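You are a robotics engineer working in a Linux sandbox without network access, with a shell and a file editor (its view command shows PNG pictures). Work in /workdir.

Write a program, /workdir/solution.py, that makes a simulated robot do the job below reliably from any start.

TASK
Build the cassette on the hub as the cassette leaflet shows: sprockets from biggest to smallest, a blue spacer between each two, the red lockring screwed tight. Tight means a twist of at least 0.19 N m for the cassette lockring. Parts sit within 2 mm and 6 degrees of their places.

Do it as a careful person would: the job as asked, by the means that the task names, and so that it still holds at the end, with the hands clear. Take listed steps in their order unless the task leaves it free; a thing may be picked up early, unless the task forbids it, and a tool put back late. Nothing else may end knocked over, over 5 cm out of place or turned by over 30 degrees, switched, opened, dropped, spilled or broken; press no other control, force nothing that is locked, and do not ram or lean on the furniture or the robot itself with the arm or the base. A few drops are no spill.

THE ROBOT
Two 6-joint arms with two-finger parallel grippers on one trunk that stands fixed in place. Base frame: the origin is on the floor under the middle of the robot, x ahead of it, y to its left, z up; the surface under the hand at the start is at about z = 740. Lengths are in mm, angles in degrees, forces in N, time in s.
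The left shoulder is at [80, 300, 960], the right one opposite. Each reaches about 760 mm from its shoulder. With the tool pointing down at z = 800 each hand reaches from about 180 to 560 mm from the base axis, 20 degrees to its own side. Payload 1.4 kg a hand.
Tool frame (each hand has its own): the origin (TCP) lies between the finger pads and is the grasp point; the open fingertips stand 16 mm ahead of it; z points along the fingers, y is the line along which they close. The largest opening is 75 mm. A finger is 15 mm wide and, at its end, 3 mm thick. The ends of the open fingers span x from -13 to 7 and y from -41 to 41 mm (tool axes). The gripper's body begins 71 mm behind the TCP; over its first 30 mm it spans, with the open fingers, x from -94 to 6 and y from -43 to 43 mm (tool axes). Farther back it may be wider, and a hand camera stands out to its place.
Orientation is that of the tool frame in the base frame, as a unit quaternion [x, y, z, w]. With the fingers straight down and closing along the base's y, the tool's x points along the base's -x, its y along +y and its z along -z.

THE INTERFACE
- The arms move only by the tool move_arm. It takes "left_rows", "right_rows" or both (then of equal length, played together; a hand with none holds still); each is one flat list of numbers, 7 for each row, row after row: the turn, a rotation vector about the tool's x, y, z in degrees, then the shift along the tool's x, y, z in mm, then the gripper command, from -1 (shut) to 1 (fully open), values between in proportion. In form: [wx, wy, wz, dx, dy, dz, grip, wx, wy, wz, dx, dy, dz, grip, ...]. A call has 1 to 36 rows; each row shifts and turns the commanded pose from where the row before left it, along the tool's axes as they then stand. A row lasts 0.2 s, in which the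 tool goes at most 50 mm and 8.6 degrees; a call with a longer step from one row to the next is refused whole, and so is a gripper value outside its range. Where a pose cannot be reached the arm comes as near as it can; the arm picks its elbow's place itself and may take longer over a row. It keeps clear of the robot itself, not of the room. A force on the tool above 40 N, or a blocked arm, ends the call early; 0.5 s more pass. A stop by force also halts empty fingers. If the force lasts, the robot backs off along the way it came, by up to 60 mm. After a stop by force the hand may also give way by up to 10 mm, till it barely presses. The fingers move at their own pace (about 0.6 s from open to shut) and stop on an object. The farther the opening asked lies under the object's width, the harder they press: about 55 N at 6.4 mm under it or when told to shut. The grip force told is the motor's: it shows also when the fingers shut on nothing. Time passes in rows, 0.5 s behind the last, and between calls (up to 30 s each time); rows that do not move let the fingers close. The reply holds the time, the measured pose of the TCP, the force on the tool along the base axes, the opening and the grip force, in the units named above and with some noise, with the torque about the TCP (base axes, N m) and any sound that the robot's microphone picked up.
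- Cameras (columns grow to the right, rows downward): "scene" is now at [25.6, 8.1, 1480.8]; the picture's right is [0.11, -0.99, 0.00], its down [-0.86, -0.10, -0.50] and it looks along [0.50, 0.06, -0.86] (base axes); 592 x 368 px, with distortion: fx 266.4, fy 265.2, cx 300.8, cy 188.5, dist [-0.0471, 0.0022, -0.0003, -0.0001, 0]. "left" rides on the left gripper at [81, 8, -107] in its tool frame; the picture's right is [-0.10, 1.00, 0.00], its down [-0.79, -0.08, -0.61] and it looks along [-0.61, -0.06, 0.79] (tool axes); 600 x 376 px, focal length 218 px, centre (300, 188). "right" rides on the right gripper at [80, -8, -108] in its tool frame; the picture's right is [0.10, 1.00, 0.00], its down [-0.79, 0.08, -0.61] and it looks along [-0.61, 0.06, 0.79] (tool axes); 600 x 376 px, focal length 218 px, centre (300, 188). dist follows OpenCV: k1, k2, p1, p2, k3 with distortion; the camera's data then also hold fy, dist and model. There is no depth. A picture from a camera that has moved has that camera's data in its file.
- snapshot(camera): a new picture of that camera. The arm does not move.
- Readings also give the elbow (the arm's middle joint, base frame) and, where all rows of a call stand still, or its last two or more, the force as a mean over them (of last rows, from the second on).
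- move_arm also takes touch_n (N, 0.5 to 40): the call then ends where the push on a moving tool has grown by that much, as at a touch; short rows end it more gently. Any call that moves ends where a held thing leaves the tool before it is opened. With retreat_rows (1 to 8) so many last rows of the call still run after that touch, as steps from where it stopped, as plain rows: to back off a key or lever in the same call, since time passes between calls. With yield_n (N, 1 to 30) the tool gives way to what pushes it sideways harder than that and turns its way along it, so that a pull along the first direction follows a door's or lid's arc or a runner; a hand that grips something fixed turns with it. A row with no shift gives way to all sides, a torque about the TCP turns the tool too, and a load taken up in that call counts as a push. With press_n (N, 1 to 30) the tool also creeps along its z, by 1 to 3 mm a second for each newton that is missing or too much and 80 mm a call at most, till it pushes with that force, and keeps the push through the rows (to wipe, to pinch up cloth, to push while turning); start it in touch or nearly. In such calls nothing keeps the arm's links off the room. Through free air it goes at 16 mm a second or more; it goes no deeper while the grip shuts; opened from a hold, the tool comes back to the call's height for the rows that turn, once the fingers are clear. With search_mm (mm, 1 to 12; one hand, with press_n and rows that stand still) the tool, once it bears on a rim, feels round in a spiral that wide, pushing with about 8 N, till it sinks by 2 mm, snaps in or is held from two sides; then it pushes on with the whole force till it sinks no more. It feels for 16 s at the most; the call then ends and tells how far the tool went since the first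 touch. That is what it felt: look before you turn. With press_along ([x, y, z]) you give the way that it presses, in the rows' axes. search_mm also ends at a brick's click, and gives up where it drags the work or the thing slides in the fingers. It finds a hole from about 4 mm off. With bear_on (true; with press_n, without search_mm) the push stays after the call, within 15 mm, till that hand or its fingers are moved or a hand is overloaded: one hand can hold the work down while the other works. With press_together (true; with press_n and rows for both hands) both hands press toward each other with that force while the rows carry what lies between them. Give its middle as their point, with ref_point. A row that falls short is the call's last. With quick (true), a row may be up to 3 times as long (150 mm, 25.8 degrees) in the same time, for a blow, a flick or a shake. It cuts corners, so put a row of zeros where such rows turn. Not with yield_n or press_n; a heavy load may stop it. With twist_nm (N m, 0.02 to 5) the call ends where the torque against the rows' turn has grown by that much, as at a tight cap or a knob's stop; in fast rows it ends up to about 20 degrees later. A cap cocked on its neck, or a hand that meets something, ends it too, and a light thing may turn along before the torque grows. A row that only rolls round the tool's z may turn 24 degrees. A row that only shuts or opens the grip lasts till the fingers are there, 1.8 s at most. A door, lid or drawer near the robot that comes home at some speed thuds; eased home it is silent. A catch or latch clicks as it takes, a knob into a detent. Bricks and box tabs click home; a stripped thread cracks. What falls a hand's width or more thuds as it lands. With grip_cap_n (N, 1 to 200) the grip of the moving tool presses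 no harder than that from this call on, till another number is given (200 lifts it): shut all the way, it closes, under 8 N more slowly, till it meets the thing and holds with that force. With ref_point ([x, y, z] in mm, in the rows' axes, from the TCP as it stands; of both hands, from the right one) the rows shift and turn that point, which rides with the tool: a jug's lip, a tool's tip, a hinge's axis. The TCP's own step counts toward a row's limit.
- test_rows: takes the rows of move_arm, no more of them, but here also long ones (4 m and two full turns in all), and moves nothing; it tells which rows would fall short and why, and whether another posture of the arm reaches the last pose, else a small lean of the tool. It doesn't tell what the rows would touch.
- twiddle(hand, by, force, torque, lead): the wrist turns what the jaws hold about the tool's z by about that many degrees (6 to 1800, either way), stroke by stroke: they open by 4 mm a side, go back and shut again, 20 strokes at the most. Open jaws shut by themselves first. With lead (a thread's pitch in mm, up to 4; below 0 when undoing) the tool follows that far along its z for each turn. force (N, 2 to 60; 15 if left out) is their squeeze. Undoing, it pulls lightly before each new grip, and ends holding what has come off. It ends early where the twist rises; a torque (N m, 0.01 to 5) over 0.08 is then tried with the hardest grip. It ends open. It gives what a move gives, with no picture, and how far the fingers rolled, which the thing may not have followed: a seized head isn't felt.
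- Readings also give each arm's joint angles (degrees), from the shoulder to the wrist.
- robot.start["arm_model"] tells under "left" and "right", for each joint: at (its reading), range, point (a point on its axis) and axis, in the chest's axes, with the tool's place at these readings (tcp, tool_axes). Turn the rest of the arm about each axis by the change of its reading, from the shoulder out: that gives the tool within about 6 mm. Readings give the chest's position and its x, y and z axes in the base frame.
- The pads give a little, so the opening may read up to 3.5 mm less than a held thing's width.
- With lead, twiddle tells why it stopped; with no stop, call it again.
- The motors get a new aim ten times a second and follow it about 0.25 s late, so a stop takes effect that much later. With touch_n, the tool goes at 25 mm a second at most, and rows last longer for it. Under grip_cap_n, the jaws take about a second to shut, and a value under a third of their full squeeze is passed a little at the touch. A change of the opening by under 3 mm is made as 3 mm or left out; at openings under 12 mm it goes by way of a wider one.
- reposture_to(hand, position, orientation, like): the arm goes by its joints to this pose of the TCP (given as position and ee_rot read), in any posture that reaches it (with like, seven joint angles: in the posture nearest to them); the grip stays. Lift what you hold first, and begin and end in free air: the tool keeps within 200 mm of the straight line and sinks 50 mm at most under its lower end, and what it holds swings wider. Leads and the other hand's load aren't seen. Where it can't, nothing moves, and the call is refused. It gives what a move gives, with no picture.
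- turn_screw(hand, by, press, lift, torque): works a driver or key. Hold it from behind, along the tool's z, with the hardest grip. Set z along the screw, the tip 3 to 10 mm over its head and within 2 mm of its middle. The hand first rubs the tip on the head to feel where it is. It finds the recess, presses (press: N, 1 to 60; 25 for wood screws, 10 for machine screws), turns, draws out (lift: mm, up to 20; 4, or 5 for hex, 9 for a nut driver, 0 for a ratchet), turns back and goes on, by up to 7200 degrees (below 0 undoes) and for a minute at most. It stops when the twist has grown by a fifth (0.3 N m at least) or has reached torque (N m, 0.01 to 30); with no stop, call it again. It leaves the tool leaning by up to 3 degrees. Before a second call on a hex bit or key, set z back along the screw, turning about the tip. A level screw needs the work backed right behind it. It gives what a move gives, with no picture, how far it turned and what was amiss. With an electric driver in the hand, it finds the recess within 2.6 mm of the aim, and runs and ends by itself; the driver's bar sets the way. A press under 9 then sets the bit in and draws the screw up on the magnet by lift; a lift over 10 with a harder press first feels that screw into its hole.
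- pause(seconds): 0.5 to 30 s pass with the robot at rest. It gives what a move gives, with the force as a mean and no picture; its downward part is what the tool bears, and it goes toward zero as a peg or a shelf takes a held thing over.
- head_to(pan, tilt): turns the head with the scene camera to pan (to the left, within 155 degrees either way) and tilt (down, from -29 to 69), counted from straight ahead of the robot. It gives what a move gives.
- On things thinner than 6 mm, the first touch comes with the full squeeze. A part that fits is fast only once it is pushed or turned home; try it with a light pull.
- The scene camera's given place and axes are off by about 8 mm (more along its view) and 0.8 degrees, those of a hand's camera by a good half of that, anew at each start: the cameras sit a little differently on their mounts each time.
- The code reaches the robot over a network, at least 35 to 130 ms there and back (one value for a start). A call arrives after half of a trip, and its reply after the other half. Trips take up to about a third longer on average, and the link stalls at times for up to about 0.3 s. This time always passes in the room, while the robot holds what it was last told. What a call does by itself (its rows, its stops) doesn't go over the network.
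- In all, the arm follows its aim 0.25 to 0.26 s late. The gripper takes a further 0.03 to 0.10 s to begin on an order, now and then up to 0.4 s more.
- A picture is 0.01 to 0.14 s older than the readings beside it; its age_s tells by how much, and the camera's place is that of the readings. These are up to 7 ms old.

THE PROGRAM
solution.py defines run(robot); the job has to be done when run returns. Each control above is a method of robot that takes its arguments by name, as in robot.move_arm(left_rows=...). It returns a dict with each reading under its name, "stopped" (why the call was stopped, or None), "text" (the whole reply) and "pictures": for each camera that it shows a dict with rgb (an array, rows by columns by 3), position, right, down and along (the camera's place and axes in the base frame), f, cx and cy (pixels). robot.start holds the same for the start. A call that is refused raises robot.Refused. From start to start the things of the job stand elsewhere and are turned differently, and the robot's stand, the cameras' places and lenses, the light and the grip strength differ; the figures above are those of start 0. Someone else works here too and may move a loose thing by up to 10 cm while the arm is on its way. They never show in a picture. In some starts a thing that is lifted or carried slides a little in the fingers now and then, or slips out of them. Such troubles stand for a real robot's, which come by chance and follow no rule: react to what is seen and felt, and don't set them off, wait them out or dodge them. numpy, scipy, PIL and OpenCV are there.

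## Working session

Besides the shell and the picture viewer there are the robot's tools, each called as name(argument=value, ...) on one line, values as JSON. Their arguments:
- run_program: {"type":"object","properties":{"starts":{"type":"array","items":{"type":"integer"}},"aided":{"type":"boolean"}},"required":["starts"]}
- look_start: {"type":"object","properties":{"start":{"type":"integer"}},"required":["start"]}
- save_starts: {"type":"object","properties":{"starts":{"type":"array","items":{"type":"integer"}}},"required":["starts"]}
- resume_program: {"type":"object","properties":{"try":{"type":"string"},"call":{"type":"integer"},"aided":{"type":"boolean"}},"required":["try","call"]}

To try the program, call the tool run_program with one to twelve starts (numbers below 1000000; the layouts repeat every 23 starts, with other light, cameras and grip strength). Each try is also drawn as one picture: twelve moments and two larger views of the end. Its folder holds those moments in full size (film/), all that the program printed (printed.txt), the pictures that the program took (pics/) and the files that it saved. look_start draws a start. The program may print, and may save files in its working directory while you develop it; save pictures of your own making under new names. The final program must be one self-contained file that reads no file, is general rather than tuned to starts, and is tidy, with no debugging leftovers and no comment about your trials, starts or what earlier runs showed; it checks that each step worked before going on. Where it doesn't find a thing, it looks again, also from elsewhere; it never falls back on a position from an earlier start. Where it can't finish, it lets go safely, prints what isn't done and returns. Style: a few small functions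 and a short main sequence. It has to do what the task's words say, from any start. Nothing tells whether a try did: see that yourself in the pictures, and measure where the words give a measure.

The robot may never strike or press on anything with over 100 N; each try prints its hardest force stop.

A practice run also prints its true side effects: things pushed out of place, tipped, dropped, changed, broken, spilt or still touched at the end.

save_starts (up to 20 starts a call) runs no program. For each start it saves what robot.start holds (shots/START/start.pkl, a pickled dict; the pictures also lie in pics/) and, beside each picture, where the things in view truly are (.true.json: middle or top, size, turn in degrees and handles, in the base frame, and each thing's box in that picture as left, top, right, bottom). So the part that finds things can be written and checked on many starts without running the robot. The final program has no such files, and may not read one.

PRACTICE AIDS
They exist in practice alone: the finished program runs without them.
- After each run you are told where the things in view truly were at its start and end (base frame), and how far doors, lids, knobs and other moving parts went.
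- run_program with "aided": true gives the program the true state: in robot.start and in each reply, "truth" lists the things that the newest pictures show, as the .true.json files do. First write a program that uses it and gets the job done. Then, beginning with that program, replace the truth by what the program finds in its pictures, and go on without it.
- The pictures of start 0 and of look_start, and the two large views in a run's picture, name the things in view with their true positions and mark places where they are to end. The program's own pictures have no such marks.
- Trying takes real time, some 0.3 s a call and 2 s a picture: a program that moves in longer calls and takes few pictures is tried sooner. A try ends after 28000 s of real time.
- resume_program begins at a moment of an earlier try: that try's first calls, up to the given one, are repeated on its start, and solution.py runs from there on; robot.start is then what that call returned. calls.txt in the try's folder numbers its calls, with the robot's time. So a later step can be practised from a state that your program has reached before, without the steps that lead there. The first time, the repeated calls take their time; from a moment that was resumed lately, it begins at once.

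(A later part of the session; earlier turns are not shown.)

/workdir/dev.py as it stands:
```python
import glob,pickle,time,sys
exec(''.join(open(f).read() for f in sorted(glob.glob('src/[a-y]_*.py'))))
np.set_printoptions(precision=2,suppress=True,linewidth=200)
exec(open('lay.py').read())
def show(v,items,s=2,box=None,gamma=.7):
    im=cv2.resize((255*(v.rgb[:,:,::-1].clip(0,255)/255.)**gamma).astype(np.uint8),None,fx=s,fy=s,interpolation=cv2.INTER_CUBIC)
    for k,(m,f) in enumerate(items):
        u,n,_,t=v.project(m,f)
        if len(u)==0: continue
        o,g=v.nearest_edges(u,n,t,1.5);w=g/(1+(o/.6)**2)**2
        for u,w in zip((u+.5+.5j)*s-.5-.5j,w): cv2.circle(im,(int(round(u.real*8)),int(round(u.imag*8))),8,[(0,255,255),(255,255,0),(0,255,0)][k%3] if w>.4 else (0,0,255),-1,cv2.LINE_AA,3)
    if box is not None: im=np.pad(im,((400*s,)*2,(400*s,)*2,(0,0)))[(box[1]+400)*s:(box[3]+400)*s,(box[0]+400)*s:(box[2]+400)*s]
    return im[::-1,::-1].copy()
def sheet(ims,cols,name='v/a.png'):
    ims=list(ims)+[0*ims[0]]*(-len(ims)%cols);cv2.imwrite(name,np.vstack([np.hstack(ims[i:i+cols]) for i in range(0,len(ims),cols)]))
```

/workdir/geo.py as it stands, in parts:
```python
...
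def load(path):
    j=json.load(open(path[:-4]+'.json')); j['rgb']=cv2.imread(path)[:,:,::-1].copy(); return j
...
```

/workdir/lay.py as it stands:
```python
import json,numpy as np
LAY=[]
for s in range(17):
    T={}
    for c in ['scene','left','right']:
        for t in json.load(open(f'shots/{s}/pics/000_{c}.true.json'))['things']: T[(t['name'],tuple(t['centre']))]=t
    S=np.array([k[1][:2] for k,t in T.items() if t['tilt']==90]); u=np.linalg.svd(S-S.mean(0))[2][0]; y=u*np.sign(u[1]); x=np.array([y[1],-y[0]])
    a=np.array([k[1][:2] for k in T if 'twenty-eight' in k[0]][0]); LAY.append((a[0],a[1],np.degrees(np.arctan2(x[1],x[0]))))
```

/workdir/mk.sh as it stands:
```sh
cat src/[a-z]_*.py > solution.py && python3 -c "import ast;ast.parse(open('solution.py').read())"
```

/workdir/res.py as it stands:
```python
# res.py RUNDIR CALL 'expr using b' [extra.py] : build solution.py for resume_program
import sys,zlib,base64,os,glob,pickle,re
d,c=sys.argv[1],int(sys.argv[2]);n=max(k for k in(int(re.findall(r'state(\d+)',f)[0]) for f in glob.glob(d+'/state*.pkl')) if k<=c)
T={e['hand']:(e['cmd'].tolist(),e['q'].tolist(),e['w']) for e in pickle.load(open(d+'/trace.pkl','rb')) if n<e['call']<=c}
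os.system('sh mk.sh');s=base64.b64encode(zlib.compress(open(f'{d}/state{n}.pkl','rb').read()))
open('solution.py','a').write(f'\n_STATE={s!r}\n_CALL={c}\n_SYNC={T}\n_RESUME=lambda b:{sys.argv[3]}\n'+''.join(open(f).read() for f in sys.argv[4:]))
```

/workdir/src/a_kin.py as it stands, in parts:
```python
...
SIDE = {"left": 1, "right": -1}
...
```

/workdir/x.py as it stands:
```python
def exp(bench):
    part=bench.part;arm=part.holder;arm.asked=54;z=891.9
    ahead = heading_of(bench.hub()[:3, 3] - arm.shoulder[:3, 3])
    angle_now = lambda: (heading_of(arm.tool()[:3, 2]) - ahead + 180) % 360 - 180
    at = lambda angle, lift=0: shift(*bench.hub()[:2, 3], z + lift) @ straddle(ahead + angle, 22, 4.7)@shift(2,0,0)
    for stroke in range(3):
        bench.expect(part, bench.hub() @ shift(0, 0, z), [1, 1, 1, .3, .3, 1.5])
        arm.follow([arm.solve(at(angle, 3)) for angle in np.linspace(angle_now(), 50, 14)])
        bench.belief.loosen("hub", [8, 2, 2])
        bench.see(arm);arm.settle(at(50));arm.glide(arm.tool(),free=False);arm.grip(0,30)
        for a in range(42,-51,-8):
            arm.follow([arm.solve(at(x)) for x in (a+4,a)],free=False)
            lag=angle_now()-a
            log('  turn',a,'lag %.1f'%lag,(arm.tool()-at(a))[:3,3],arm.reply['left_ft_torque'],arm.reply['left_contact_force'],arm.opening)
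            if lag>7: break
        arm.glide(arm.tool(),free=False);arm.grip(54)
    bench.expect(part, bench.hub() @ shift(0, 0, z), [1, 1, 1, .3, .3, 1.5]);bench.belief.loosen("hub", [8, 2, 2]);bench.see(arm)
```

View /workdir/v/a.png

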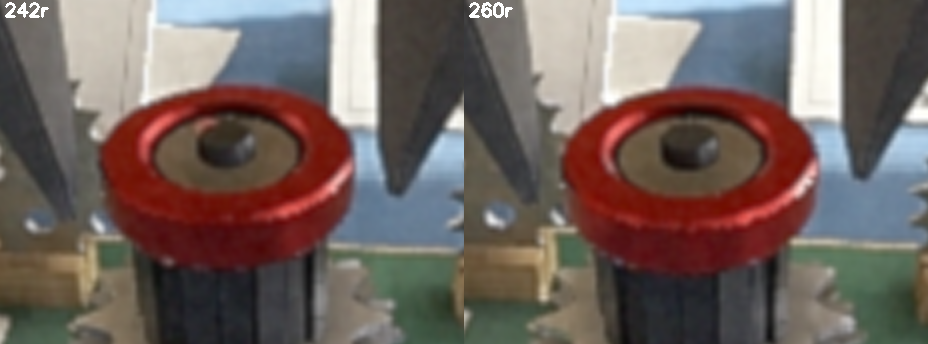

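```bash
cd /workdir
sed -i 's/arm.grip(0,30)/arm.grip(0,100)/; s/range(3)/range(1)/' x.py; python3 res.py runs/014_start6 240 'exp(b)' x.py
```

```text
(no output)
```

resume_program(try="014_start6", call=240)

```text
start 6: the program ran to its end; ended at 427 s after 19 calls; force stops 0; side effects: none; picture: runs/016_start6/film.png
truly, at the start (base frame, mm): twenty-eight tooth sprocket middle [554.0, 53.0, 811.0], turned -96.0 degrees; cassette spacer middle [452.0, -182.0, 763.0], turned -96.0 degrees; twenty-five tooth sprocket middle [582.0, 299.0, 805.0], turned -96.0 degrees; cassette spacer middle [443.0, -256.0, 763.0], turned -96.0 degrees; twenty-three tooth sprocket middle [503.0, -403.0, 801.0], turned -96.0 degrees; cassette spacer middle [435.0, -331.0, 763.0], turned -96.0 degrees; twenty-one tooth sprocket middle [530.0, -164.0, 797.0], turned -96.0 degrees; cassette spacer middle [427.0, -405.0, 763.0], turned -96.0 degrees; nineteen tooth sprocket middle [568.0, 178.0, 793.0], turned -96.0 degrees; cassette spacer middle [377.0, -174.0, 763.0], turned -96.0 degrees; seventeen tooth sprocket middle [517.0, -281.0, 789.0], turned -96.0 degrees; cassette spacer middle [369.0, -248.0, 763.0], turned -96.0 degrees; fifteen tooth sprocket middle [460.0, 238.0, 763.0], turned 9.0 degrees; cassette spacer middle [360.0, -323.0, 763.0], turned -96.0 degrees; fourteen tooth sprocket middle [471.0, 330.0, 763.0], turned 2.0 degrees; cassette spacer middle [352.0, -397.0, 763.0], turned -96.0 degrees
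truly, at the end (base frame, mm): twenty-eight tooth sprocket middle [554.0, 53.0, 811.0], turned -96.0 degrees; cassette spacer middle [452.0, -182.0, 763.0], turned -96.0 degrees; cassette spacer middle [443.0, -256.0, 763.0], turned -96.0 degrees; twenty-three tooth sprocket middle [503.0, -403.0, 801.0], turned -96.0 degrees; cassette spacer middle [435.0, -331.0, 763.0], turned -96.0 degrees; twenty-one tooth sprocket middle [530.0, -164.0, 797.0], turned -96.0 degrees; cassette spacer middle [427.0, -405.0, 763.0], turned -96.0 degrees; nineteen tooth sprocket middle [568.0, 178.0, 793.0], turned -96.0 degrees; seventeen tooth sprocket middle [517.0, -281.0, 789.0], turned -96.0 degrees; fifteen tooth sprocket middle [417.0, -46.0, 852.0], turned -16.0 degrees; fourteen tooth sprocket middle [417.0, -47.0, 857.0], turned -56.0 degrees; cassette spacer middle [352.0, -397.0, 763.0], turned -96.0 degrees; thirteen tooth sprocket middle [416.0, -46.0, 861.0], turned -16.0 degrees; cassette lockring middle [416.0, -46.0, 893.0], turned -96.0 degrees; hub in its jig middle [416.0, -46.0, 826.0], turned -97.0 degrees; cassette board middle [466.0, -52.0, 755.0], turned -96.0 degrees
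```

```bash
cd /workdir && sed 's/nudge \[[^]]*\] //' runs/016_start6/log.txt | cut -c1-170
```

```text
[242|410] pic242 l board 0.61 [-0.2 -1.6 0.3] hub 0.49 [0.5 0.8 0.4]
[242|410] part 0.45 ONHUB [ -0.4 -0.2 892.8] tilt [0.2 0.3] phase 9.4
[244|413] grip (0, 100) -> 41.1 59.2 q [-45. 49. 40. 79. 14. -45.]
[245|414] turn 42 lag 0.8 [ 0.9 1. -1.6] [-0.1, -0.03, 0.09] [5.3, -6.6, 2.3] 41.1
[246|415] turn 34 lag 1.4 [ 1. 1.1 -1.7] [0.01, 0.02, 0.1] [6.4, -7.0, 1.3] 41.1
[247|416] turn 26 lag 1.0 [ 1. 1.1 -1.6] [0.05, -0.03, 0.13] [5.8, -5.8, 0.5] 41.1
[248|417] turn 18 lag 0.8 [ 0.9 1. -1.5] [0.11, 0.1, 0.12] [4.1, -5.2, 1.0] 41.1
[249|418] turn 10 lag 0.4 [ 0.5 0.6 -1.8] [-0.05, 0.05, 0.16] [-5.1, 4.5, -0.8] 41.1
[250|419] turn 2 lag 0.9 [ 0.7 0.6 -1.6] [0.03, 0.01, 0.18] [1.3, -2.1, 0.1] 41.1
[251|420] turn -6 lag 0.9 [ 0.6 0.8 -2.1] [-0.13, -0.23, 0.3] [-11.9, 8.0, -0.5] 41.1
[252|421] turn -14 lag 1.8 [ 0.6 0.7 -2.1] [-0.08, -0.12, 0.41] [-11.6, 7.9, 0.0] 41.1
[253|422] turn -22 lag 1.8 [ 0.5 0.5 -2.1] [-0.11, -0.11, 0.44] [-7.0, 4.7, -0.5] 41.1
[254|423] turn -30 lag 3.9 [ 0. 0.3 -2. ] [0.11, -0.35, 1.13] [0.2, -3.8, 0.6] 41.3
[255|424] turn -38 lag 3.4 [-0.3 2. -1.9] [0.0, -0.06, 0.82] [-4.4, 1.8, -0.2] 41.7
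[256|425] turn -46 lag 2.0 [ 0.6 -0.3 -1.5] [-0.03, -0.03, 0.39] [-5.3, 1.9, 0.8] 41.0
[258|427] grip (54,) -> 54.0 0.0 q [-41. 48. 42. 77. -19. 49.]
[259|427] pic259 l board 0.63 [-0.6 -0.4 -1. ] hub 0.58 [-0.2 0. -0.6]
[259|427] part 0.40 ONHUB [ 0.3 0.5 892.2] tilt [0. 0.2] phase 10.7
[259|427] END real 90 cpu 1
```

```bash
cd /workdir
cat > fr.py <<'E'
from dev import *
for d in sys.argv[1:]:
  T=pickle.load(open(d+'/trace.pkl','rb'))
  for h in SIDE:
    t=[e for e in T if e['hand']==h];R=[]
    for a,b in zip(t,t[1:]):
        if b['rows']<=3 and not b['opt']: R.append(np.r_[b['q']-a['q'],b['cmd']-b['q'],b['q'],b['cmd']-a['q']])
    if len(R)<20: continue
    R=np.array(R)
    for lo,hi in(0,32),(32,60),(60,180):
        r=R[(R[:,14]>lo)&(R[:,14]<=hi)]
        f=lambda x:'%5.2f(%.2f)'%(np.median(x),x.std()) if len(x)>2 else '     -     '
        if len(r)>5: print(d[-2:],h[0],lo,'%3d'%len(r),' | '.join(f(r[r[:,j]>.05,6+j])+f(r[r[:,j]<-.05,6+j]) for j in range(5)))
E
python3 fr.py runs/014_start{0,6,13}
```

```text
t0 l 32   8  0.24(0.11) 0.16(0.13) |  0.57(0.25)     -      |  0.64(0.42)     -      |      -     -0.60(0.30) |      -     -0.66(0.13)
t0 l 60  29  0.46(0.17) 0.22(0.20) |  0.44(0.42)-0.89(0.48) |  0.67(0.36)-0.33(0.38) | -0.29(1.09)-0.38(0.90) | -0.14(0.21)-0.64(0.13)
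t0 r 0  15 -0.15(0.13)-0.23(0.23) |  0.97(1.05)-1.01(1.25) |  0.38(1.55)-0.69(0.90) |  0.15(0.88)-0.42(1.02) |  0.66(0.21)-0.10(0.11)
t0 r 32  71 -0.04(0.14)-0.35(0.20) |  0.06(0.97)-1.46(0.63) |  1.58(0.77) 0.94(1.11) | -0.89(0.70)-1.11(0.58) |  0.27(0.25)-0.17(0.09)
t0 r 60  90 -0.11(0.15)-0.39(0.19) |  1.01(0.38)-0.73(0.37) |  0.44(0.34)-0.60(0.34) | -1.09(0.79)-1.18(0.78) |  0.58(0.37) 0.19(0.56)
t6 l 0  31  0.01(0.18)-0.16(0.17) |  0.40(0.71)-0.45(0.67) | -0.69(0.75)-0.28(0.77) | -0.09(0.48) 0.26(0.38) |  0.08(0.06)-0.17(0.19)
t6 l 32  24  0.39(0.17) 0.06(0.18) |  0.78(0.72)-0.57(0.36) | -0.21(0.35)-0.72(0.39) |  0.04(0.27)-0.11(0.27) |  0.17(0.27)-0.18(0.20)
t6 l 60  10 -0.17(0.41)-0.28(0.12) |  0.87(0.10)     -      |  0.18(0.24)     -      |      -     -0.30(0.18) |  0.24(0.27) 0.19(0.15)
t6 r 32  14  0.07(0.09)-0.21(0.11) |  0.83(0.09)-0.74(0.39) |  0.04(0.45)-0.60(0.44) | -0.16(0.26)-0.08(0.24) |  0.29(0.30)-0.20(0.01)
t6 r 60  12  0.16(0.23)-0.21(0.11) |  0.55(0.18)-0.66(0.10) |  0.47(0.18)     -      |      -     -0.39(0.26) |      -     -0.31(0.15)
13 l 60  29  0.13(0.12)-0.01(0.13) |  0.49(0.25)-0.62(0.63) |  0.43(0.17)-0.48(0.28) |  0.17(1.20)-0.50(0.50) | -0.15(0.26)-0.56(0.44)
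13 r 0  10  0.06(0.11)-0.05(0.17) |  1.47(0.44)-0.69(0.19) | -0.18(0.59)-1.80(0.47) |  0.45(0.63) 0.36(0.54) |  0.30(0.05)-0.11(0.21)
13 r 32  34  0.02(0.09)-0.16(0.10) |  0.64(0.55)-0.84(0.41) |  0.02(0.39)-0.83(0.56) |  0.26(0.25)-0.16(0.28) |  0.08(0.29)-0.18(0.15)
13 r 60  60  0.22(0.17)-0.05(0.13) |  0.59(0.32)-1.03(0.43) |  0.19(0.29)-0.71(0.34) |  0.46(0.63)-0.17(0.53) |  0.16(0.45)-0.34(0.36)
```

```bash
cd /workdir && ls && wc -l src/*.py && cat mk.sh && cat src/a_kin.py src/e_arm.py
```

```text
arm.py
arm2.py
ba.py
base.py
bba.py
bfit.py
dev.py
e1.py
e2.py
e3.py
e4.py
ed.py
fr.py
geo.py
gfit.py
gfit2.py
ik.py
kin.py
kp.py
lay.py
lg.sh
mk.sh
ov.py
pics
plan.py
res.py
runs
sheet.py
shots
solution.py
src
start0
t.py
t10.py
t11.py
t2.py
t3.py
t4.py
t5.py
t6.py
t7.py
t8.py
t9.py
tr.py
v
x.py
zoom.py
   89 src/a_kin.py
  181 src/b_vision.py
   69 src/c_scene.py
   42 src/d_track.py
  133 src/e_arm.py
  136 src/f_bench.py
  273 src/g_task.py
   86 src/z_dev.py
 1009 total
cat src/[a-z]_*.py > solution.py && python3 -c "import ast;ast.parse(open('solution.py').read())"
from collections import namedtuple
from itertools import product

import cv2
import numpy as np
from scipy.spatial.transform import Rotation

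X, Y, Z = np.eye(3)
inv, norm = np.linalg.inv, np.linalg.norm


# ---------------------------------------------------------------- frames

def turn(vector):
    """The 4x4 frame turned by a rotation vector in degrees."""
    frame = np.eye(4)
    frame[:3, :3] = cv2.Rodrigues(np.radians(np.asarray(vector, float)))[0]
    return frame


def shift(x, y, z):
    frame = np.eye(4)
    frame[:3, 3] = x, y, z
    return frame


def nudge(six):
    return shift(*six[3:]) @ turn(six[:3])


def difference(a, b):
    """The turn and the shift that lead from frame a to frame b, in a's axes."""
    step = inv(a) @ b
    return np.r_[Rotation.from_matrix(step[:3, :3]).as_rotvec(degrees=True), step[:3, 3]]


def between(a, b, count):
    """Evenly spaced frames from after a up to b."""
    return [a @ nudge(difference(a, b) * (k + 1) / count) for k in range(count)]


# ---------------------------------------------------------------- arm kinematics

SIDE = {"left": 1, "right": -1}
LINKS = [(Z, (20, 0, 0)), (Y, (0, 0, 264)), (Y, (0, 0, 252.24)), (Y, (0, 0, 74)), (-X, (0, 0, 0)), (Z, (44, 0, 166.1))]
LIMITS = np.array([[-140, 140], [-88, 118], [12, 161], [-74.2, 101.8], [-88, 88], [-118, 118]])


def chain(hand, joints):
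    """The frame in front of each joint, and last the tool's."""
    frames = [shift(60, 300 * SIDE[hand], 960)]
    for angle, (axis, link) in zip(joints, LINKS):
        frames.append(frames[-1] @ turn(axis * angle) @ shift(*link))
    return frames


def joints_for(hand, tool):
    """The joint angles for a tool frame; the elbow's is negative by the missing reach."""
    wrist = (tool @ [-44, 0, -166.1, 1])[:3] - [60, 300 * SIDE[hand], 960]
    swing = np.arctan2(wrist[1], wrist[0])
    axes = (turn(-Z * np.degrees(swing)) @ tool)[:3, :3]
    dip = np.arctan2(-axes[2, 2], axes[0, 2])
    out, up = norm(wrist[:2]) - 20 - 74 * np.cos(dip), wrist[2] + 74 * np.sin(dip)
    upper, fore, span = 264, 252.24, np.hypot(out, up)
    elbow = np.arccos(np.clip((span ** 2 - upper ** 2 - fore ** 2) / (2 * upper * fore), -1, 1))
    shoulder = np.arctan2(out, up) - np.arctan2(fore * np.sin(elbow), upper + fore * np.cos(elbow))
    level = np.array([-np.sin(dip), 0, -np.cos(dip)])
    roll = np.arctan2(-level @ axes[:, 1], level @ axes[:, 0])
    joints = np.degrees([swing, shoulder, elbow, dip + np.pi / 2 - shoulder - elbow, np.arcsin(axes[1, 2]), roll])
    joints[2] -= max(0, span - upper - fore)
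    return joints


def in_range(joints):
    """The joints brought into their ranges; an elbow that is too straight is bent without lowering the wrist."""
    bend = np.clip(LIMITS[2, 0] - joints[2], 0, LIMITS[2, 0])
    return (joints - bend * np.array([0, .5, 0, .5, 0, 0])).clip(*LIMITS.T)


def read_tool(reply, hand):
    frame = shift(*reply[hand + "_position"])
    frame[:3, :3] = Rotation.from_quat(reply[hand + "_ee_rot"]).as_matrix()
    return frame


def camera_frame(picture):
    frame = shift(*picture["position"])
    frame[:3, :3] = Rotation.from_matrix(np.transpose([picture["right"], picture["down"], picture["along"]])).as_matrix()
    return frame


# ---------------------------------------------------------------- one arm

class Trouble(Exception):
    """A step did not work."""


PLAY = np.array([.2, .08, .1, .15, .2, .2])
FRICTION = np.array([.25, .65, .35, .5, .35, .35])
STIFFNESS = np.array([1400, 1400, 1400, 175, 175, 175])


def loads(hand, joints):
    """What the error of each joint's reading may depend on: nothing, gravity, its direction, the angle."""
    frames = chain(hand, joints)
    centres = np.array([frame[:3, 3] for frame in frames[1:6]] + [place(frames[6], np.array([-30, 0, -100]))])
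    masses = np.array([0, 1, .8, .4, 0, .8])
    torque = [np.cross(Z, masses[i:] @ (centres[i:] - frames[i][:3, 3])) @ frames[i][:3, :3] @ axis for i, (axis, _) in enumerate(LINKS)]
    torque = np.divide(torque, (800, 800, 500, 150, 60, 30))
    return np.array([np.ones(6), torque, np.tanh(15 * torque), joints / 90])


class Arm:
    """Moves a hand in the board's frame, allowing for joint friction and for the errors of its readings."""

    def __init__(self, robot, hand, belief, board):
        self.robot, self.hand, self.belief = robot, hand, belief
        self.shoulder = inv(board) @ chain(hand, [])[0]
        self.command = read_tool(robot.start, hand)
        self.mount = self.given_mount = inv(self.command) @ camera_frame(robot.start["pictures"][hand])
        self.joints = joints_for(hand, self.command)
        self.lead = np.array([FRICTION, -FRICTION])
        self.asked = self.opening = robot.start[hand + "_gripper_width"]
        belief.forget((hand, "base"), [.5, .5, 1, 15, 15, 3])
        belief.forget((hand, "joints"), np.repeat([1.5, .5, .15, .4], 6))
        belief.forget((hand, "tip"), [.4, .4, .4, 1.5, 1.5, 2])
        belief.forget((hand, "play"), PLAY)
        self.note(self.command)

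    def note(self, reading):
        joints = joints_for(self.hand, reading)
        self.belief.forget((self.hand, "play"), PLAY, .97 * np.exp(-abs(joints - self.joints) / (.5, 8, 8, 8, 2, 2)))
        self.joints, self.loads = joints, loads(self.hand, joints)

    def base(self):
        return self.shoulder @ nudge(self.belief[self.hand, "base"]) @ inv(chain(self.hand, [])[0])

    def errors(self, load):
        return (self.belief[self.hand, "joints"].reshape(4, 6) * load).sum(0) + self.belief[self.hand, "play"]

    def tool(self, joints=None):
        """Where the tool truly is, now or at these joint readings."""
        true = self.joints + self.errors(self.loads) if joints is None else joints + self.errors(loads(self.hand, joints))
        return self.base() @ chain(self.hand, true)[-1] @ nudge(self.belief[self.hand, "tip"])

    def camera(self):
        return self.tool() @ self.mount

    def solve(self, tool):
        """The joint readings at which the tool truly is there."""
        true = joints_for(self.hand, inv(self.base()) @ tool @ inv(nudge(self.belief[self.hand, "tip"])))
        return true - self.errors(loads(self.hand, true))

    def bearing(self, tool, force):
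        """The joints to ask for so that the tool, held at this pose, pushes upward with a force."""
        joints = self.solve(tool)
        frames = chain(self.hand, joints)
        torques = [np.cross((frames[-1] - frame)[:3, 3], Z * force) @ frame[:3, :3] @ axis for frame, (axis, _) in zip(frames, LINKS)]
        return joints + torques / STIFFNESS

    def slack(self, *tools):
        """How many degrees these poses stay inside the joints' ranges."""
        joints = np.array([self.solve(tool) for tool in tools])
        return np.minimum((joints - LIMITS[:, 0]) * (1, 1, .4, 1, 1, 1), LIMITS[:, 1] - joints).min()

    def send(self, aims, **options):
        rows = []
        for aim in aims:
            step = difference(self.command, aim)
            for frame in between(self.command, aim, int(max(norm(step[:3]) / 8.5, norm(step[3:]) / 49)) + 1):
                rows.append([*difference(self.command, frame), min(1, self.asked / 37.5 - 1)])
                self.command = frame
        for first in range(0, len(rows), 36):
            self.reply = self.robot.move_arm(**{self.hand + "_rows": np.ravel(rows[first:first + 36]).tolist()}, **options)
            self.opening = self.reply[self.hand + "_gripper_width"]
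            self.note(read_tool(self.reply, self.hand))
            if self.reply["stopped"] or "out of reach" in self.reply["text"]:
                self.command = read_tool(self.reply, self.hand)
                if "twist_nm" in options and "left the tool" not in self.reply["text"]:
                    return
                raise Trouble(f"the {self.hand} arm stopped: {self.reply['stopped'] or 'out of reach'}")

    def follow(self, path, free=True, **options):
        """Go through these joint readings, each joint commanded ahead by what its friction takes."""
        aims, way = [], np.zeros(6)
        for last, joints in zip([self.joints, *path], path):
            way = (way + (joints - last) / .1).clip(-1, 1)
            lead = self.lead.mean(0) + way * (self.lead[0] - self.lead[1]) / 2
            aims.append(chain(self.hand, in_range(joints + lead))[-1])
        self.send(aims, **options)
        if free:
            self.lead += [way == 1, way == -1] * (path[-1] - self.joints).clip(-.4, .4) * .4

    def glide(self, tool, pace=8, **options):
        """Move the tool in a straight line, so many millimetres a row."""
        step = difference(self.tool(), tool)
        count = int(max(norm(step[3:]), 3 * norm(step[:3])) / pace) + 1
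        self.follow([self.solve(frame) for frame in between(self.tool(), tool, count)], **options)

    def settle(self, tool, tolerance=1.2):
        for _ in range(4):
            if norm(difference(self.tool(), tool) * (.4, .4, .4, 1, 1, 1)) < tolerance:
                break
            self.glide(tool)

    def grip(self, opening, force=100):
        self.asked = opening
        self.send([self.command] * 2, grip_cap_n=force)

    def snapshot(self):
        picture = self.robot.snapshot(camera=self.hand)["pictures"][self.hand]
        self.note(camera_frame(picture) @ inv(self.given_mount))
        return picture

    def find_mount(self, pictures):
        """Place the camera on the hand by the open fingers, which stand still in all its pictures."""
        view = View(dict(pictures[0], rgb=np.mean([picture["rgb"] for picture in pictures], 0)))
        frames = [shift(0, 0, depth) @ inv(self.given_mount) for depth in range(-40, 41, 10)]
        fits = [view.fit(finger_model(self.hand), frame, np.diag([.3] * 3 + [25] * 3)) for frame in frames]
        fit, frame = max(zip(fits, frames), key=lambda pair: pair[0].share)
        self.mount = inv(frame @ nudge(fit.nudge))
        return fit.share > .45
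```

```bash
cd /workdir && cat src/f_bench.py src/g_task.py
```

```text
# ---------------------------------------------------------------- the parts and the bench

class Part:
    """A sprocket, a spacer or the lockring. Its frame has z along its axis."""

    def __init__(self, name, model, radius, half, home, teeth=0):
        self.name, self.model, self.radius, self.half, self.teeth = name, model, radius, half, teeth
        self.frame, self.holder = home, None

    def contains(self, points, margin):
        distance = norm(points[..., :2], axis=-1)
        return (abs(points[..., 2]) < self.half + margin) & (distance < self.radius + margin) & (distance > (13 if self.half > 2 else 16) - margin)


def sprocket(teeth):
    radius = 6.35 / np.sin(np.pi / teeth) + 3.2
    if teeth in SLOTS:
        home = shift(0, SLOTS[teeth], 751.3 + radius) @ turn(Y * -90) @ turn(Z * 186.7)
    else:
        home = shift(-113.7, PEGS[teeth], 763) @ turn(Z * (7 * teeth - 90))
    return Part(f"{teeth}-tooth sprocket", sprocket_model(teeth), radius, .9, home, teeth)


def cassette():
    """The sprockets and spacers in the leaflet's order."""
    spacers = [Part(f"spacer {k + 1}", ring_model(21.8, 18.25, 1.275, BLUE), 21.7, 1.275, shift(x, y, 763)) for k, (x, y) in enumerate(SPACER_PEGS)]
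    sprockets = [sprocket(teeth) for teeth in sorted([*SLOTS, *PEGS], reverse=True)]
    return [part for pair in zip(sprockets, spacers) for part in pair] + sprockets[-1:]


def lockring():
    return Part("lockring", ring_model(21.1, 13.8, 4.6, RED), 21.1, 4.5, shift(-113.7, 4, 760.8))


def pointing(point, heading, tilt):
    """The tool at a point, its fingers tilted from straight down toward the heading."""
    return shift(*point) @ turn(Z * heading) @ turn(Y * (180 - tilt))


def heading_of(vector):
    return np.degrees(np.arctan2(vector[1], vector[0]))


class Bench:
    """What is known of the board, the hub, the parts and both arms."""

    def __init__(self, robot, board):
        self.belief = Belief()
        self.arms = {hand: Arm(robot, hand, self.belief, board) for hand in SIDE}
        self.waiting, self.stack, self.part = cassette(), [], None
        self.belief.forget("hub", [2, 4, 4])
        self.belief.forget("part", np.ones(6))

    def other(self, arm):
        return self.arms["left" if arm.hand == "right" else "right"]

    def hub(self):
        yaw, x, y = self.belief["hub"]
        return HUB_PLACE @ shift(x, y, 0) @ turn(Z * yaw)

    def stack_top(self):
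        return SEAT + sum(2 * part.half for part in self.stack)

    def pose(self):
        """The frame of the part in work."""
        part = self.part
        error = nudge(self.belief["part"])
        return part.holder.tool() @ error @ part.frame if part.holder else part.frame @ error

    def expect(self, part, frame, sigma, holder=None):
        self.part, part.holder, part.frame = part, holder, inv(holder.tool()) @ frame if holder else frame
        self.belief.forget("part", sigma)

    def solid(self, points, margin, arms):
        """Which points lie in the hub, the slots, the waiting parts or these arms' hands."""
        tops = SEAT + np.cumsum([2 * part.half for part in self.stack])
        outline = sorted(HUB_OUTLINE + [(top, part.radius) for top, part in zip(tops, self.stack)])
        hit = in_hub(place(inv(self.hub()), points), outline, margin)
        for y in SLOTS.values():
            hit |= (abs(points - (0, y, 760)) < np.add((10.8, 38, 8), margin)).all(-1)
        for part in self.waiting:
            if part is not self.part and part.teeth in SLOTS:
                hit |= part.contains(place(inv(part.frame), points), max(margin, .5))
        for arm in arms:
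            hit |= in_hand(place(inv(arm.tool()), points), arm.opening, max(margin, 1))
        return hit

    def match(self, arm, view, model, frame_of, enough):
        """Fit those edges of a thing that nothing known hides from this hand's camera."""
        points = place(frame_of(), model[:, :3] + np.outer(abs(model[:, 6]), Z))
        sight = arm.camera()[:3, 3] - points
        rays = points[:, None] + sight[:, None] * np.linspace(.1, .85, 130)[:, None] ** 2
        hidden = self.solid(rays, -1, self.arms.values())
        if self.part and model is not self.part.model:
            hidden |= self.part.contains(place(inv(self.pose()), rays), .5)
        return self.belief.match(view, model[~hidden.any(1)], lambda: inv(arm.camera()) @ frame_of(), enough).share >= enough

    def look(self, arm, picture=None):
        """Take a picture, and place the hand by the board and the hub in it."""
        view = View(picture or arm.snapshot())
        self.match(arm, view, BOARD, lambda: np.eye(4), .22)
        self.belief.loosen("hub", [.3, .4, .4])
        self.match(arm, view, HUB, self.hub, .3)
        return view

    def see(self, arm):
        """Look for the part in work where it is expected."""
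        return self.match(arm, self.look(arm), self.part.model, self.pose, .3)

    def clear(self, arm, tool, margin, opening=None, floor=1):
        """Whether the hand, with what it holds, has this much room at a pose."""
        points = hand_points(arm.opening if opening is None else opening)
        if self.part and self.part.holder is arm:
            points = np.vstack([points, place(self.part.frame, self.part.model[:, :3])])
        points = place(tool, points)
        return points[:, 2].min() > BOARD_TOP + floor * margin and not self.solid(points, margin, [self.other(arm)]).any()

    def travel(self, arm, tool):
        """Go to a pose by the joints, the shoulder raised as much as the things in the way need."""
        start, goal = arm.joints, arm.solve(tool)
        for rise in range(0, 41, 5):
            time = np.linspace(0, 1, int(max(abs(goal - start) / (3, 3, 3, 5, 5, 6)) + rise / 2) + 4)[1:]
            arch = np.sin(np.pi * time)
            path = start + np.outer(time ** 2 * (3 - 2 * time), goal - start) - np.outer(arch * rise, np.eye(6)[1])
            if all(self.clear(arm, arm.tool(joints), 2 + min(20, abs(goal - start).max()) * height ** 2) for joints, height in zip(path, arch)):
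                return arm.follow(path)
        raise Trouble(f"the {arm.hand} hand has no free way")

    def facing(self, arm, point, tilt, swing=0):
        """The tool at a point, tilted away from its shoulder."""
        return pointing(point, heading_of(point - arm.shoulder[:3, 3]) + swing, tilt)

    def park(self, arm):
        self.travel(arm, self.facing(arm, place(arm.shoulder, np.array([290, -20 * SIDE[arm.hand], -20])), 15))


# ---------------------------------------------------------------- the steps

def survey(robot):
    """Find the board, and learn from a few views of it where the cameras and the hands truly are."""
    board, match = find_board(robot.start["pictures"]["scene"])
    bench = Bench(robot, board)
    for hand, arm in bench.arms.items():
        side, pictures, stations = SIDE[hand], [robot.start["pictures"][hand]], []
        for x, y, z, swing, tilt in (-200, 300, 950, 0, 15), (-170, 200, 900, -45, 15), (-160, 300, 850, 25, 25):
            bench.travel(arm, bench.facing(arm, np.array([x, MAT[1] + side * y, z]), tilt, side * swing))
            pictures.append(arm.snapshot())
        if not arm.find_mount(pictures):
            raise Trouble(f"the {hand} camera doesn't show its fingers")
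        for picture in pictures[1:]:
            arm.note(camera_frame(picture) @ inv(arm.given_mount))
            bench.look(arm, picture)
    return bench


def best(options):
    """The cheapest of (cost, choice) pairs."""
    options = list(options)
    if not options:
        raise Trouble("no hand reaches there")
    return min(options, key=lambda option: option[0])


def placements(bench, arm, grasp, pinched):
    """Ways to hold the part over the hub, its notches over the ribs, as (cost, frame on the hub's axis)."""
    for angle, droop in product(range(30, 390, 40 if bench.part.teeth else 10), (0, 2, 4) if pinched else (0,)):
        frame = turn(Z * angle) @ turn(np.cross(Z, grasp[:3, 2]) * droop)
        tools = [bench.hub() @ shift(0, 0, z) @ frame @ grasp for z in (THREAD_TOP + 22, bench.stack_top() + 3)]
        slack = arm.slack(*tools)
        if slack > 2 and (not pinched or bench.clear(arm, shift(0, 0, -12) @ tools[0], 3, 2)):
            joints = arm.solve(tools[0])
            if chain(arm.hand, joints)[3][0, 3] > 230:
                yield droop ** 2 / 2 - 1.5 * min(slack, 11) + (abs(joints[0]) / 20 if pinched else abs(joints[5]) / 10), frame


def pinch_pose(arm, rim, roll):
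    """The tool at a standing sprocket's rim, and how far it must lean out of its plane to reach there."""
    for lean in np.arange(0, 21, 1.5):
        tool = rim @ turn(Y * (180 - lean)) @ turn(Z * roll) @ shift(0, 0, -8)
        if arm.slack(tool, shift(0, 0, 24) @ tool) > 1.5:
            return lean, tool
    return np.inf, tool


def pinches(bench):
    """Ways to take a standing sprocket by its faces, as (cost, (arm, frame on the rim, roll))."""
    part, centre = bench.part, bench.pose()[:3, 3]
    for arm, slant, offset, roll in product(bench.arms.values(), range(-70, 71, 7), (0, -20, 20, -40, 40), (90, -90)):
        if abs(slant + offset) > 50 or (centre[1] - MAT[1]) * SIDE[arm.hand] < -150:
            continue
        rim = shift(*centre) @ turn(X * (slant + offset)) @ shift(0, 0, part.radius - 7) @ turn(X * -offset)
        lean, tool = pinch_pose(arm, rim, roll)
        if lean < np.inf and bench.clear(arm, tool, 8, 30):
            grasp = inv(bench.pose()) @ rim @ turn(Y * lean) @ inv(rim) @ tool
            for cost, _ in placements(bench, arm, grasp, True):
                yield cost + 2 * lean + abs(offset) / 20 + abs(slant + offset) / 8, (arm, rim, roll)


def backed_off(arm, tool, height):
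    """A pose above this one, leaning back if the arm would not reach it otherwise."""
    for lean in range(40):
        raised = shift(*tool[:3, 3] + Z * height) @ turn(Y * -lean) @ shift(*-tool[:3, 3]) @ tool
        if arm.slack(raised) > 1.5:
            break
    return raised


SLIP = np.array([2.5, 7, 2.5, 2.5, .7, 2])


def take_standing(bench, part):
    bench.expect(part, part.frame, [2, 2, 4, .5, 2, 1])
    centre = part.frame[:3, 3]
    arm = bench.arms["left" if centre[1] > MAT[1] else "right"]
    bench.travel(arm, pointing(centre + (-75, 0, 60), 0, 35))
    if not bench.see(arm):
        raise Trouble("it is not in its slot")
    arm, rim, roll = best(pinches(bench))[1]
    bench.park(bench.other(arm))
    arm.asked = 30
    bench.travel(arm, backed_off(arm, pinch_pose(arm, rim, roll)[1], 35))
    for height in 22, 0:
        bench.look(arm)
        lean, tool = pinch_pose(arm, rim, roll)
        arm.settle(backed_off(arm, tool, height), 2 + height / 15)
    arm.grip(0, 4)
    log('   after', (arm.tool() - tool)[:3, 3], 'lean', lean)
    held = inv(arm.tool()) @ bench.pose()
    square = np.degrees(np.cross(held[:3, 2], Y * np.sign(held[1, 2])))
    held = shift(0, 0, 8) @ turn(square) @ shift(0, 0, -8) @ held
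    held[1, 3] = 0
    bench.expect(part, arm.tool() @ held, SLIP, arm)
    start, out = arm.tool()[2, 3], backed_off(arm, tool, 28)
    arm.follow([arm.bearing(frame, 1.5) for frame in between(arm.tool(), out, 7)], free=False)
    for pull in range(1, 7):
        log('   lifted', (arm.tool() - tool)[:3, 3], arm.opening, arm.reply[arm.hand + '_gripper_force'], arm.reply[arm.hand + '_contact_force'])
        if arm.tool()[2, 3] > start + 25 and arm.opening < 2.6:
            break
        arm.follow([arm.bearing(out, 1.5 + pull) - 1.3 * pull * np.sin(phase) * np.eye(6)[3] for phase in np.linspace(-1, 3, 9)], free=False)
    else:
        raise Trouble("it sticks in its slot")
    arm.grip(0)
    arm.glide(backed_off(arm, tool, 55), free=False)


def straddle(heading, tilt, depth):
    """The tool with its fingers on both sides of a lying part, their tips this deep under its middle."""
    grasp = pointing((0, 0, 0), heading, tilt) @ shift(-2, 0, -12)
    return shift(0, 0, -depth - place(grasp, np.array([6, 0, 16]))[2]) @ grasp


def take_flat(bench, part, depth):
    bench.expect(part, part.frame, [.5, .5, 3, 2, 2, .3])
    centre = part.frame[:3, 3]
    arm = bench.arms["left" if centre[1] > MAT[1] else "right"]
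    bench.park(bench.other(arm))
    options, opening = [], min(75, 2 * part.radius + 16)
    angles = np.arange(2 * part.teeth) * 180 / part.teeth + 90 if part.teeth else np.arange(0, 360, 15)
    for angle, tilt in product(angles[::2 - part.teeth % 2], range(10, 46, 5)):
        grasp = straddle(angle, tilt, depth)
        tool = bench.pose() @ grasp
        if arm.slack(tool, shift(0, 0, 30) @ tool) > 5:
            room = sum(all(bench.clear(arm, shift(0, 0, z) @ tool, margin, opening, 0) for z in (0, 25)) for margin in (2, 5, 10, 15))
            options += [(cost + tilt / 2 + abs(arm.solve(tool)[5]) / 10 + 30 / (room + .1), grasp) for cost, _ in placements(bench, arm, grasp, False)]
    grasp = best(options)[1]
    arm.asked = opening
    bench.travel(arm, shift(0, 0, 25) @ bench.pose() @ grasp)
    for height, tolerance in (depth + 5, 2.5), (0, 1.2):
        if not bench.see(arm):
            raise Trouble("it is not on its peg")
        arm.settle(shift(0, 0, height) @ bench.pose() @ grasp, tolerance)
    pose = bench.pose()
    arm.grip(0)
    if abs(arm.opening - 2 * part.radius) > 8:
        raise Trouble("the fingers missed it")
    held = inv(arm.tool()) @ pose
    held[1, 3] = 0
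    bench.expect(part, arm.tool() @ held, SLIP, arm)
    arm.glide(shift(0, 0, 30) @ arm.tool(), 4)


def see_held(bench, watcher):
    view = bench.look(watcher)
    for _ in range(3):
        if bench.match(watcher, view, bench.part.model, bench.pose, .3):
            return
        bench.belief.loosen("part", 1.5 * SLIP)
    raise Trouble("it is not in the fingers")


def on_hub(bench):
    return (inv(bench.hub()) @ bench.pose())[:3, 3]


def thread_on(bench, watcher, frame, rest, seat):
    """Lower the held part past the height where it would rest on the hub, feeling round for the way in."""
    part, arm = bench.part, bench.part.holder
    at = lambda z, twist=0: bench.hub() @ shift(0, 0, z) @ turn(Z * twist) @ frame @ inv(bench.pose()) @ arm.tool()
    see_held(bench, watcher)
    arm.settle(at(max(THREAD_TOP + 6, rest + 6)), 1.5)
    see_held(bench, watcher)
    for attempt in range(7):
        arm.settle(at(rest + 4), 1)
        if attempt:
            see_held(bench, watcher)
            arm.settle(at(rest + 3), 1)
        path = [arm.solve(at(z)) for z in np.linspace(rest + 2, rest - 3, 4)]
        for t in np.linspace(0, 1, 22 if attempt else 14):
            size = (4.5 if attempt else 2.5) * np.sin(np.pi * t ** 1.5)
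            tool = shift(*polar(size, (1080 if attempt else 720) * t)) @ at(rest - 3, size * np.sin(9 * t))
            path.append(arm.bearing(tool, -1.5 * t ** 3))
        arm.follow(path, free=False)
        bench.belief.loosen("part", SLIP / 3)
        see_held(bench, watcher)
        if on_hub(bench)[2] < max(rest - 2.5, (rest + seat) / 2):
            log('   force', arm.reply[arm.hand + '_gripper_force'], 'attempts', attempt + 1)
            return
    raise Trouble("it doesn't go onto the hub")


def put_on(bench):
    part = bench.part
    arm, pinched = part.holder, part.teeth in SLOTS
    watcher = bench.other(arm) if pinched else arm
    grasp = inv(bench.pose()) @ arm.tool()
    frame = best(placements(bench, arm, grasp, pinched))[1]
    bench.travel(arm, bench.hub() @ shift(0, 0, THREAD_TOP + 22) @ frame @ grasp)
    if pinched:
        poses = (bench.facing(watcher, place(bench.hub(), Z * 955), tilt, SIDE[watcher.hand] * -20) @ shift(40, 0, -15) for tilt in range(10, 50, 5))
        bench.travel(watcher, next(pose for pose in poses if watcher.slack(pose) > 3))
    seat = bench.stack_top() + part.half
    thread_on(bench, watcher, frame, SPLINE_TOP + part.half, seat)
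    down = shift(0, 0, seat + (5.5 if bench.stack else 2) - arm.tool()[2, 3] if pinched else min(0, seat + 5 - on_hub(bench)[2])) @ arm.tool()
    for push in range(4):
        if arm.tool()[2, 3] > down[2, 3] + 1.5:
            arm.follow([arm.bearing(tool, -.5 * push) for tool in between(arm.tool(), down, 3 if push else 7)], free=False)
            log('   down', (arm.tool() - down)[:3, 3])
    arm.glide(arm.tool(), free=False)
    arm.grip(min(75, arm.opening + (4 if pinched else 12)))
    bench.expect(part, bench.hub() @ shift(0, 0, seat) @ turn(Z * heading_of(frame[:3, 0])), [3, 3, 3, .5, .5, 4])
    if pinched:
        arm.glide(arm.tool() @ shift(0, 0, -42), 5, free=False)
    arm.glide(shift(0, 0, 20 if pinched else 925 - arm.tool()[2, 3]) @ arm.tool(), free=False)
    for wait in range(3):
        if bench.see(watcher) and abs(on_hub(bench)[2] - seat) < 2.5:
            break
        arm.robot.pause(seconds=5)
        bench.belief.loosen("part", [3, 3, 1, .3, .3, 4])
    else:
        raise Trouble("it has not slid down to its place")
    bench.waiting.remove(part)
    bench.stack.append(part)
    if pinched:
        bench.park(watcher)


def screw_on(bench):
    part = bench.part
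    arm = part.holder
    grasp = inv(bench.pose()) @ arm.tool()
    frame = best(placements(bench, arm, grasp, False))[1]
    bench.travel(arm, bench.hub() @ shift(0, 0, THREAD_TOP + 25) @ frame @ grasp)
    thread_on(bench, arm, frame, THREAD_TOP + part.half, THREAD_TOP)
    z = on_hub(bench)[2]
    ahead = heading_of(bench.hub()[:3, 3] - arm.shoulder[:3, 3])
    angle_now = lambda: (heading_of(arm.tool()[:3, 2]) - ahead + 180) % 360 - 180
    at = lambda angle, lift=0: shift(*bench.hub()[:2, 3], z + lift) @ straddle(ahead + angle, 26, min(5, z - SPLINE_TOP - 1.2))
    stops = 0
    for stroke in range(22):
        arm.glide(arm.tool(), free=False)
        arm.grip(54)
        bench.expect(part, bench.hub() @ shift(0, 0, z), [1, 1, 1, .3, .3, 1.5])
        angles = [angle for angle in range(80, -81, -8) if arm.slack(at(angle, 3)) > 2]
        arm.follow([arm.solve(at(angle, 3)) for angle in np.linspace(angle_now(), angles[0], len(angles))])
        bench.see(arm)
        z = on_hub(bench)[2]
        arm.settle(at(angles[0]))
        arm.grip(0, 30)
        arm.follow([arm.bearing(at(angle), -.5) for angle in angles], free=False, twist_nm=.3)
        log('   turn', angles[0], angles[-1], 'now %.1f' % angle_now(), arm.reply[arm.hand + '_ft_torque'], arm.reply[arm.hand + '_contact_force'])
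        stops += bool(arm.reply["stopped"])
        if stops > 1:
            bench.belief.loosen("hub", [5, 2, 2])
            bench.see(arm)
            arm.grip(54)
            arm.glide(at(angle_now(), 20))
            return


def step(bench):
    part = bench.waiting[0]
    if part.teeth in SLOTS:
        take_standing(bench, part)
    else:
        take_flat(bench, part, 5.5 if len(bench.waiting) > 4 else 3.7)
    put_on(bench)


def main(bench):
    while bench.waiting:
        step(bench)
    take_flat(bench, lockring(), 5)
    screw_on(bench)


def run(robot):
    main(survey(robot))
```

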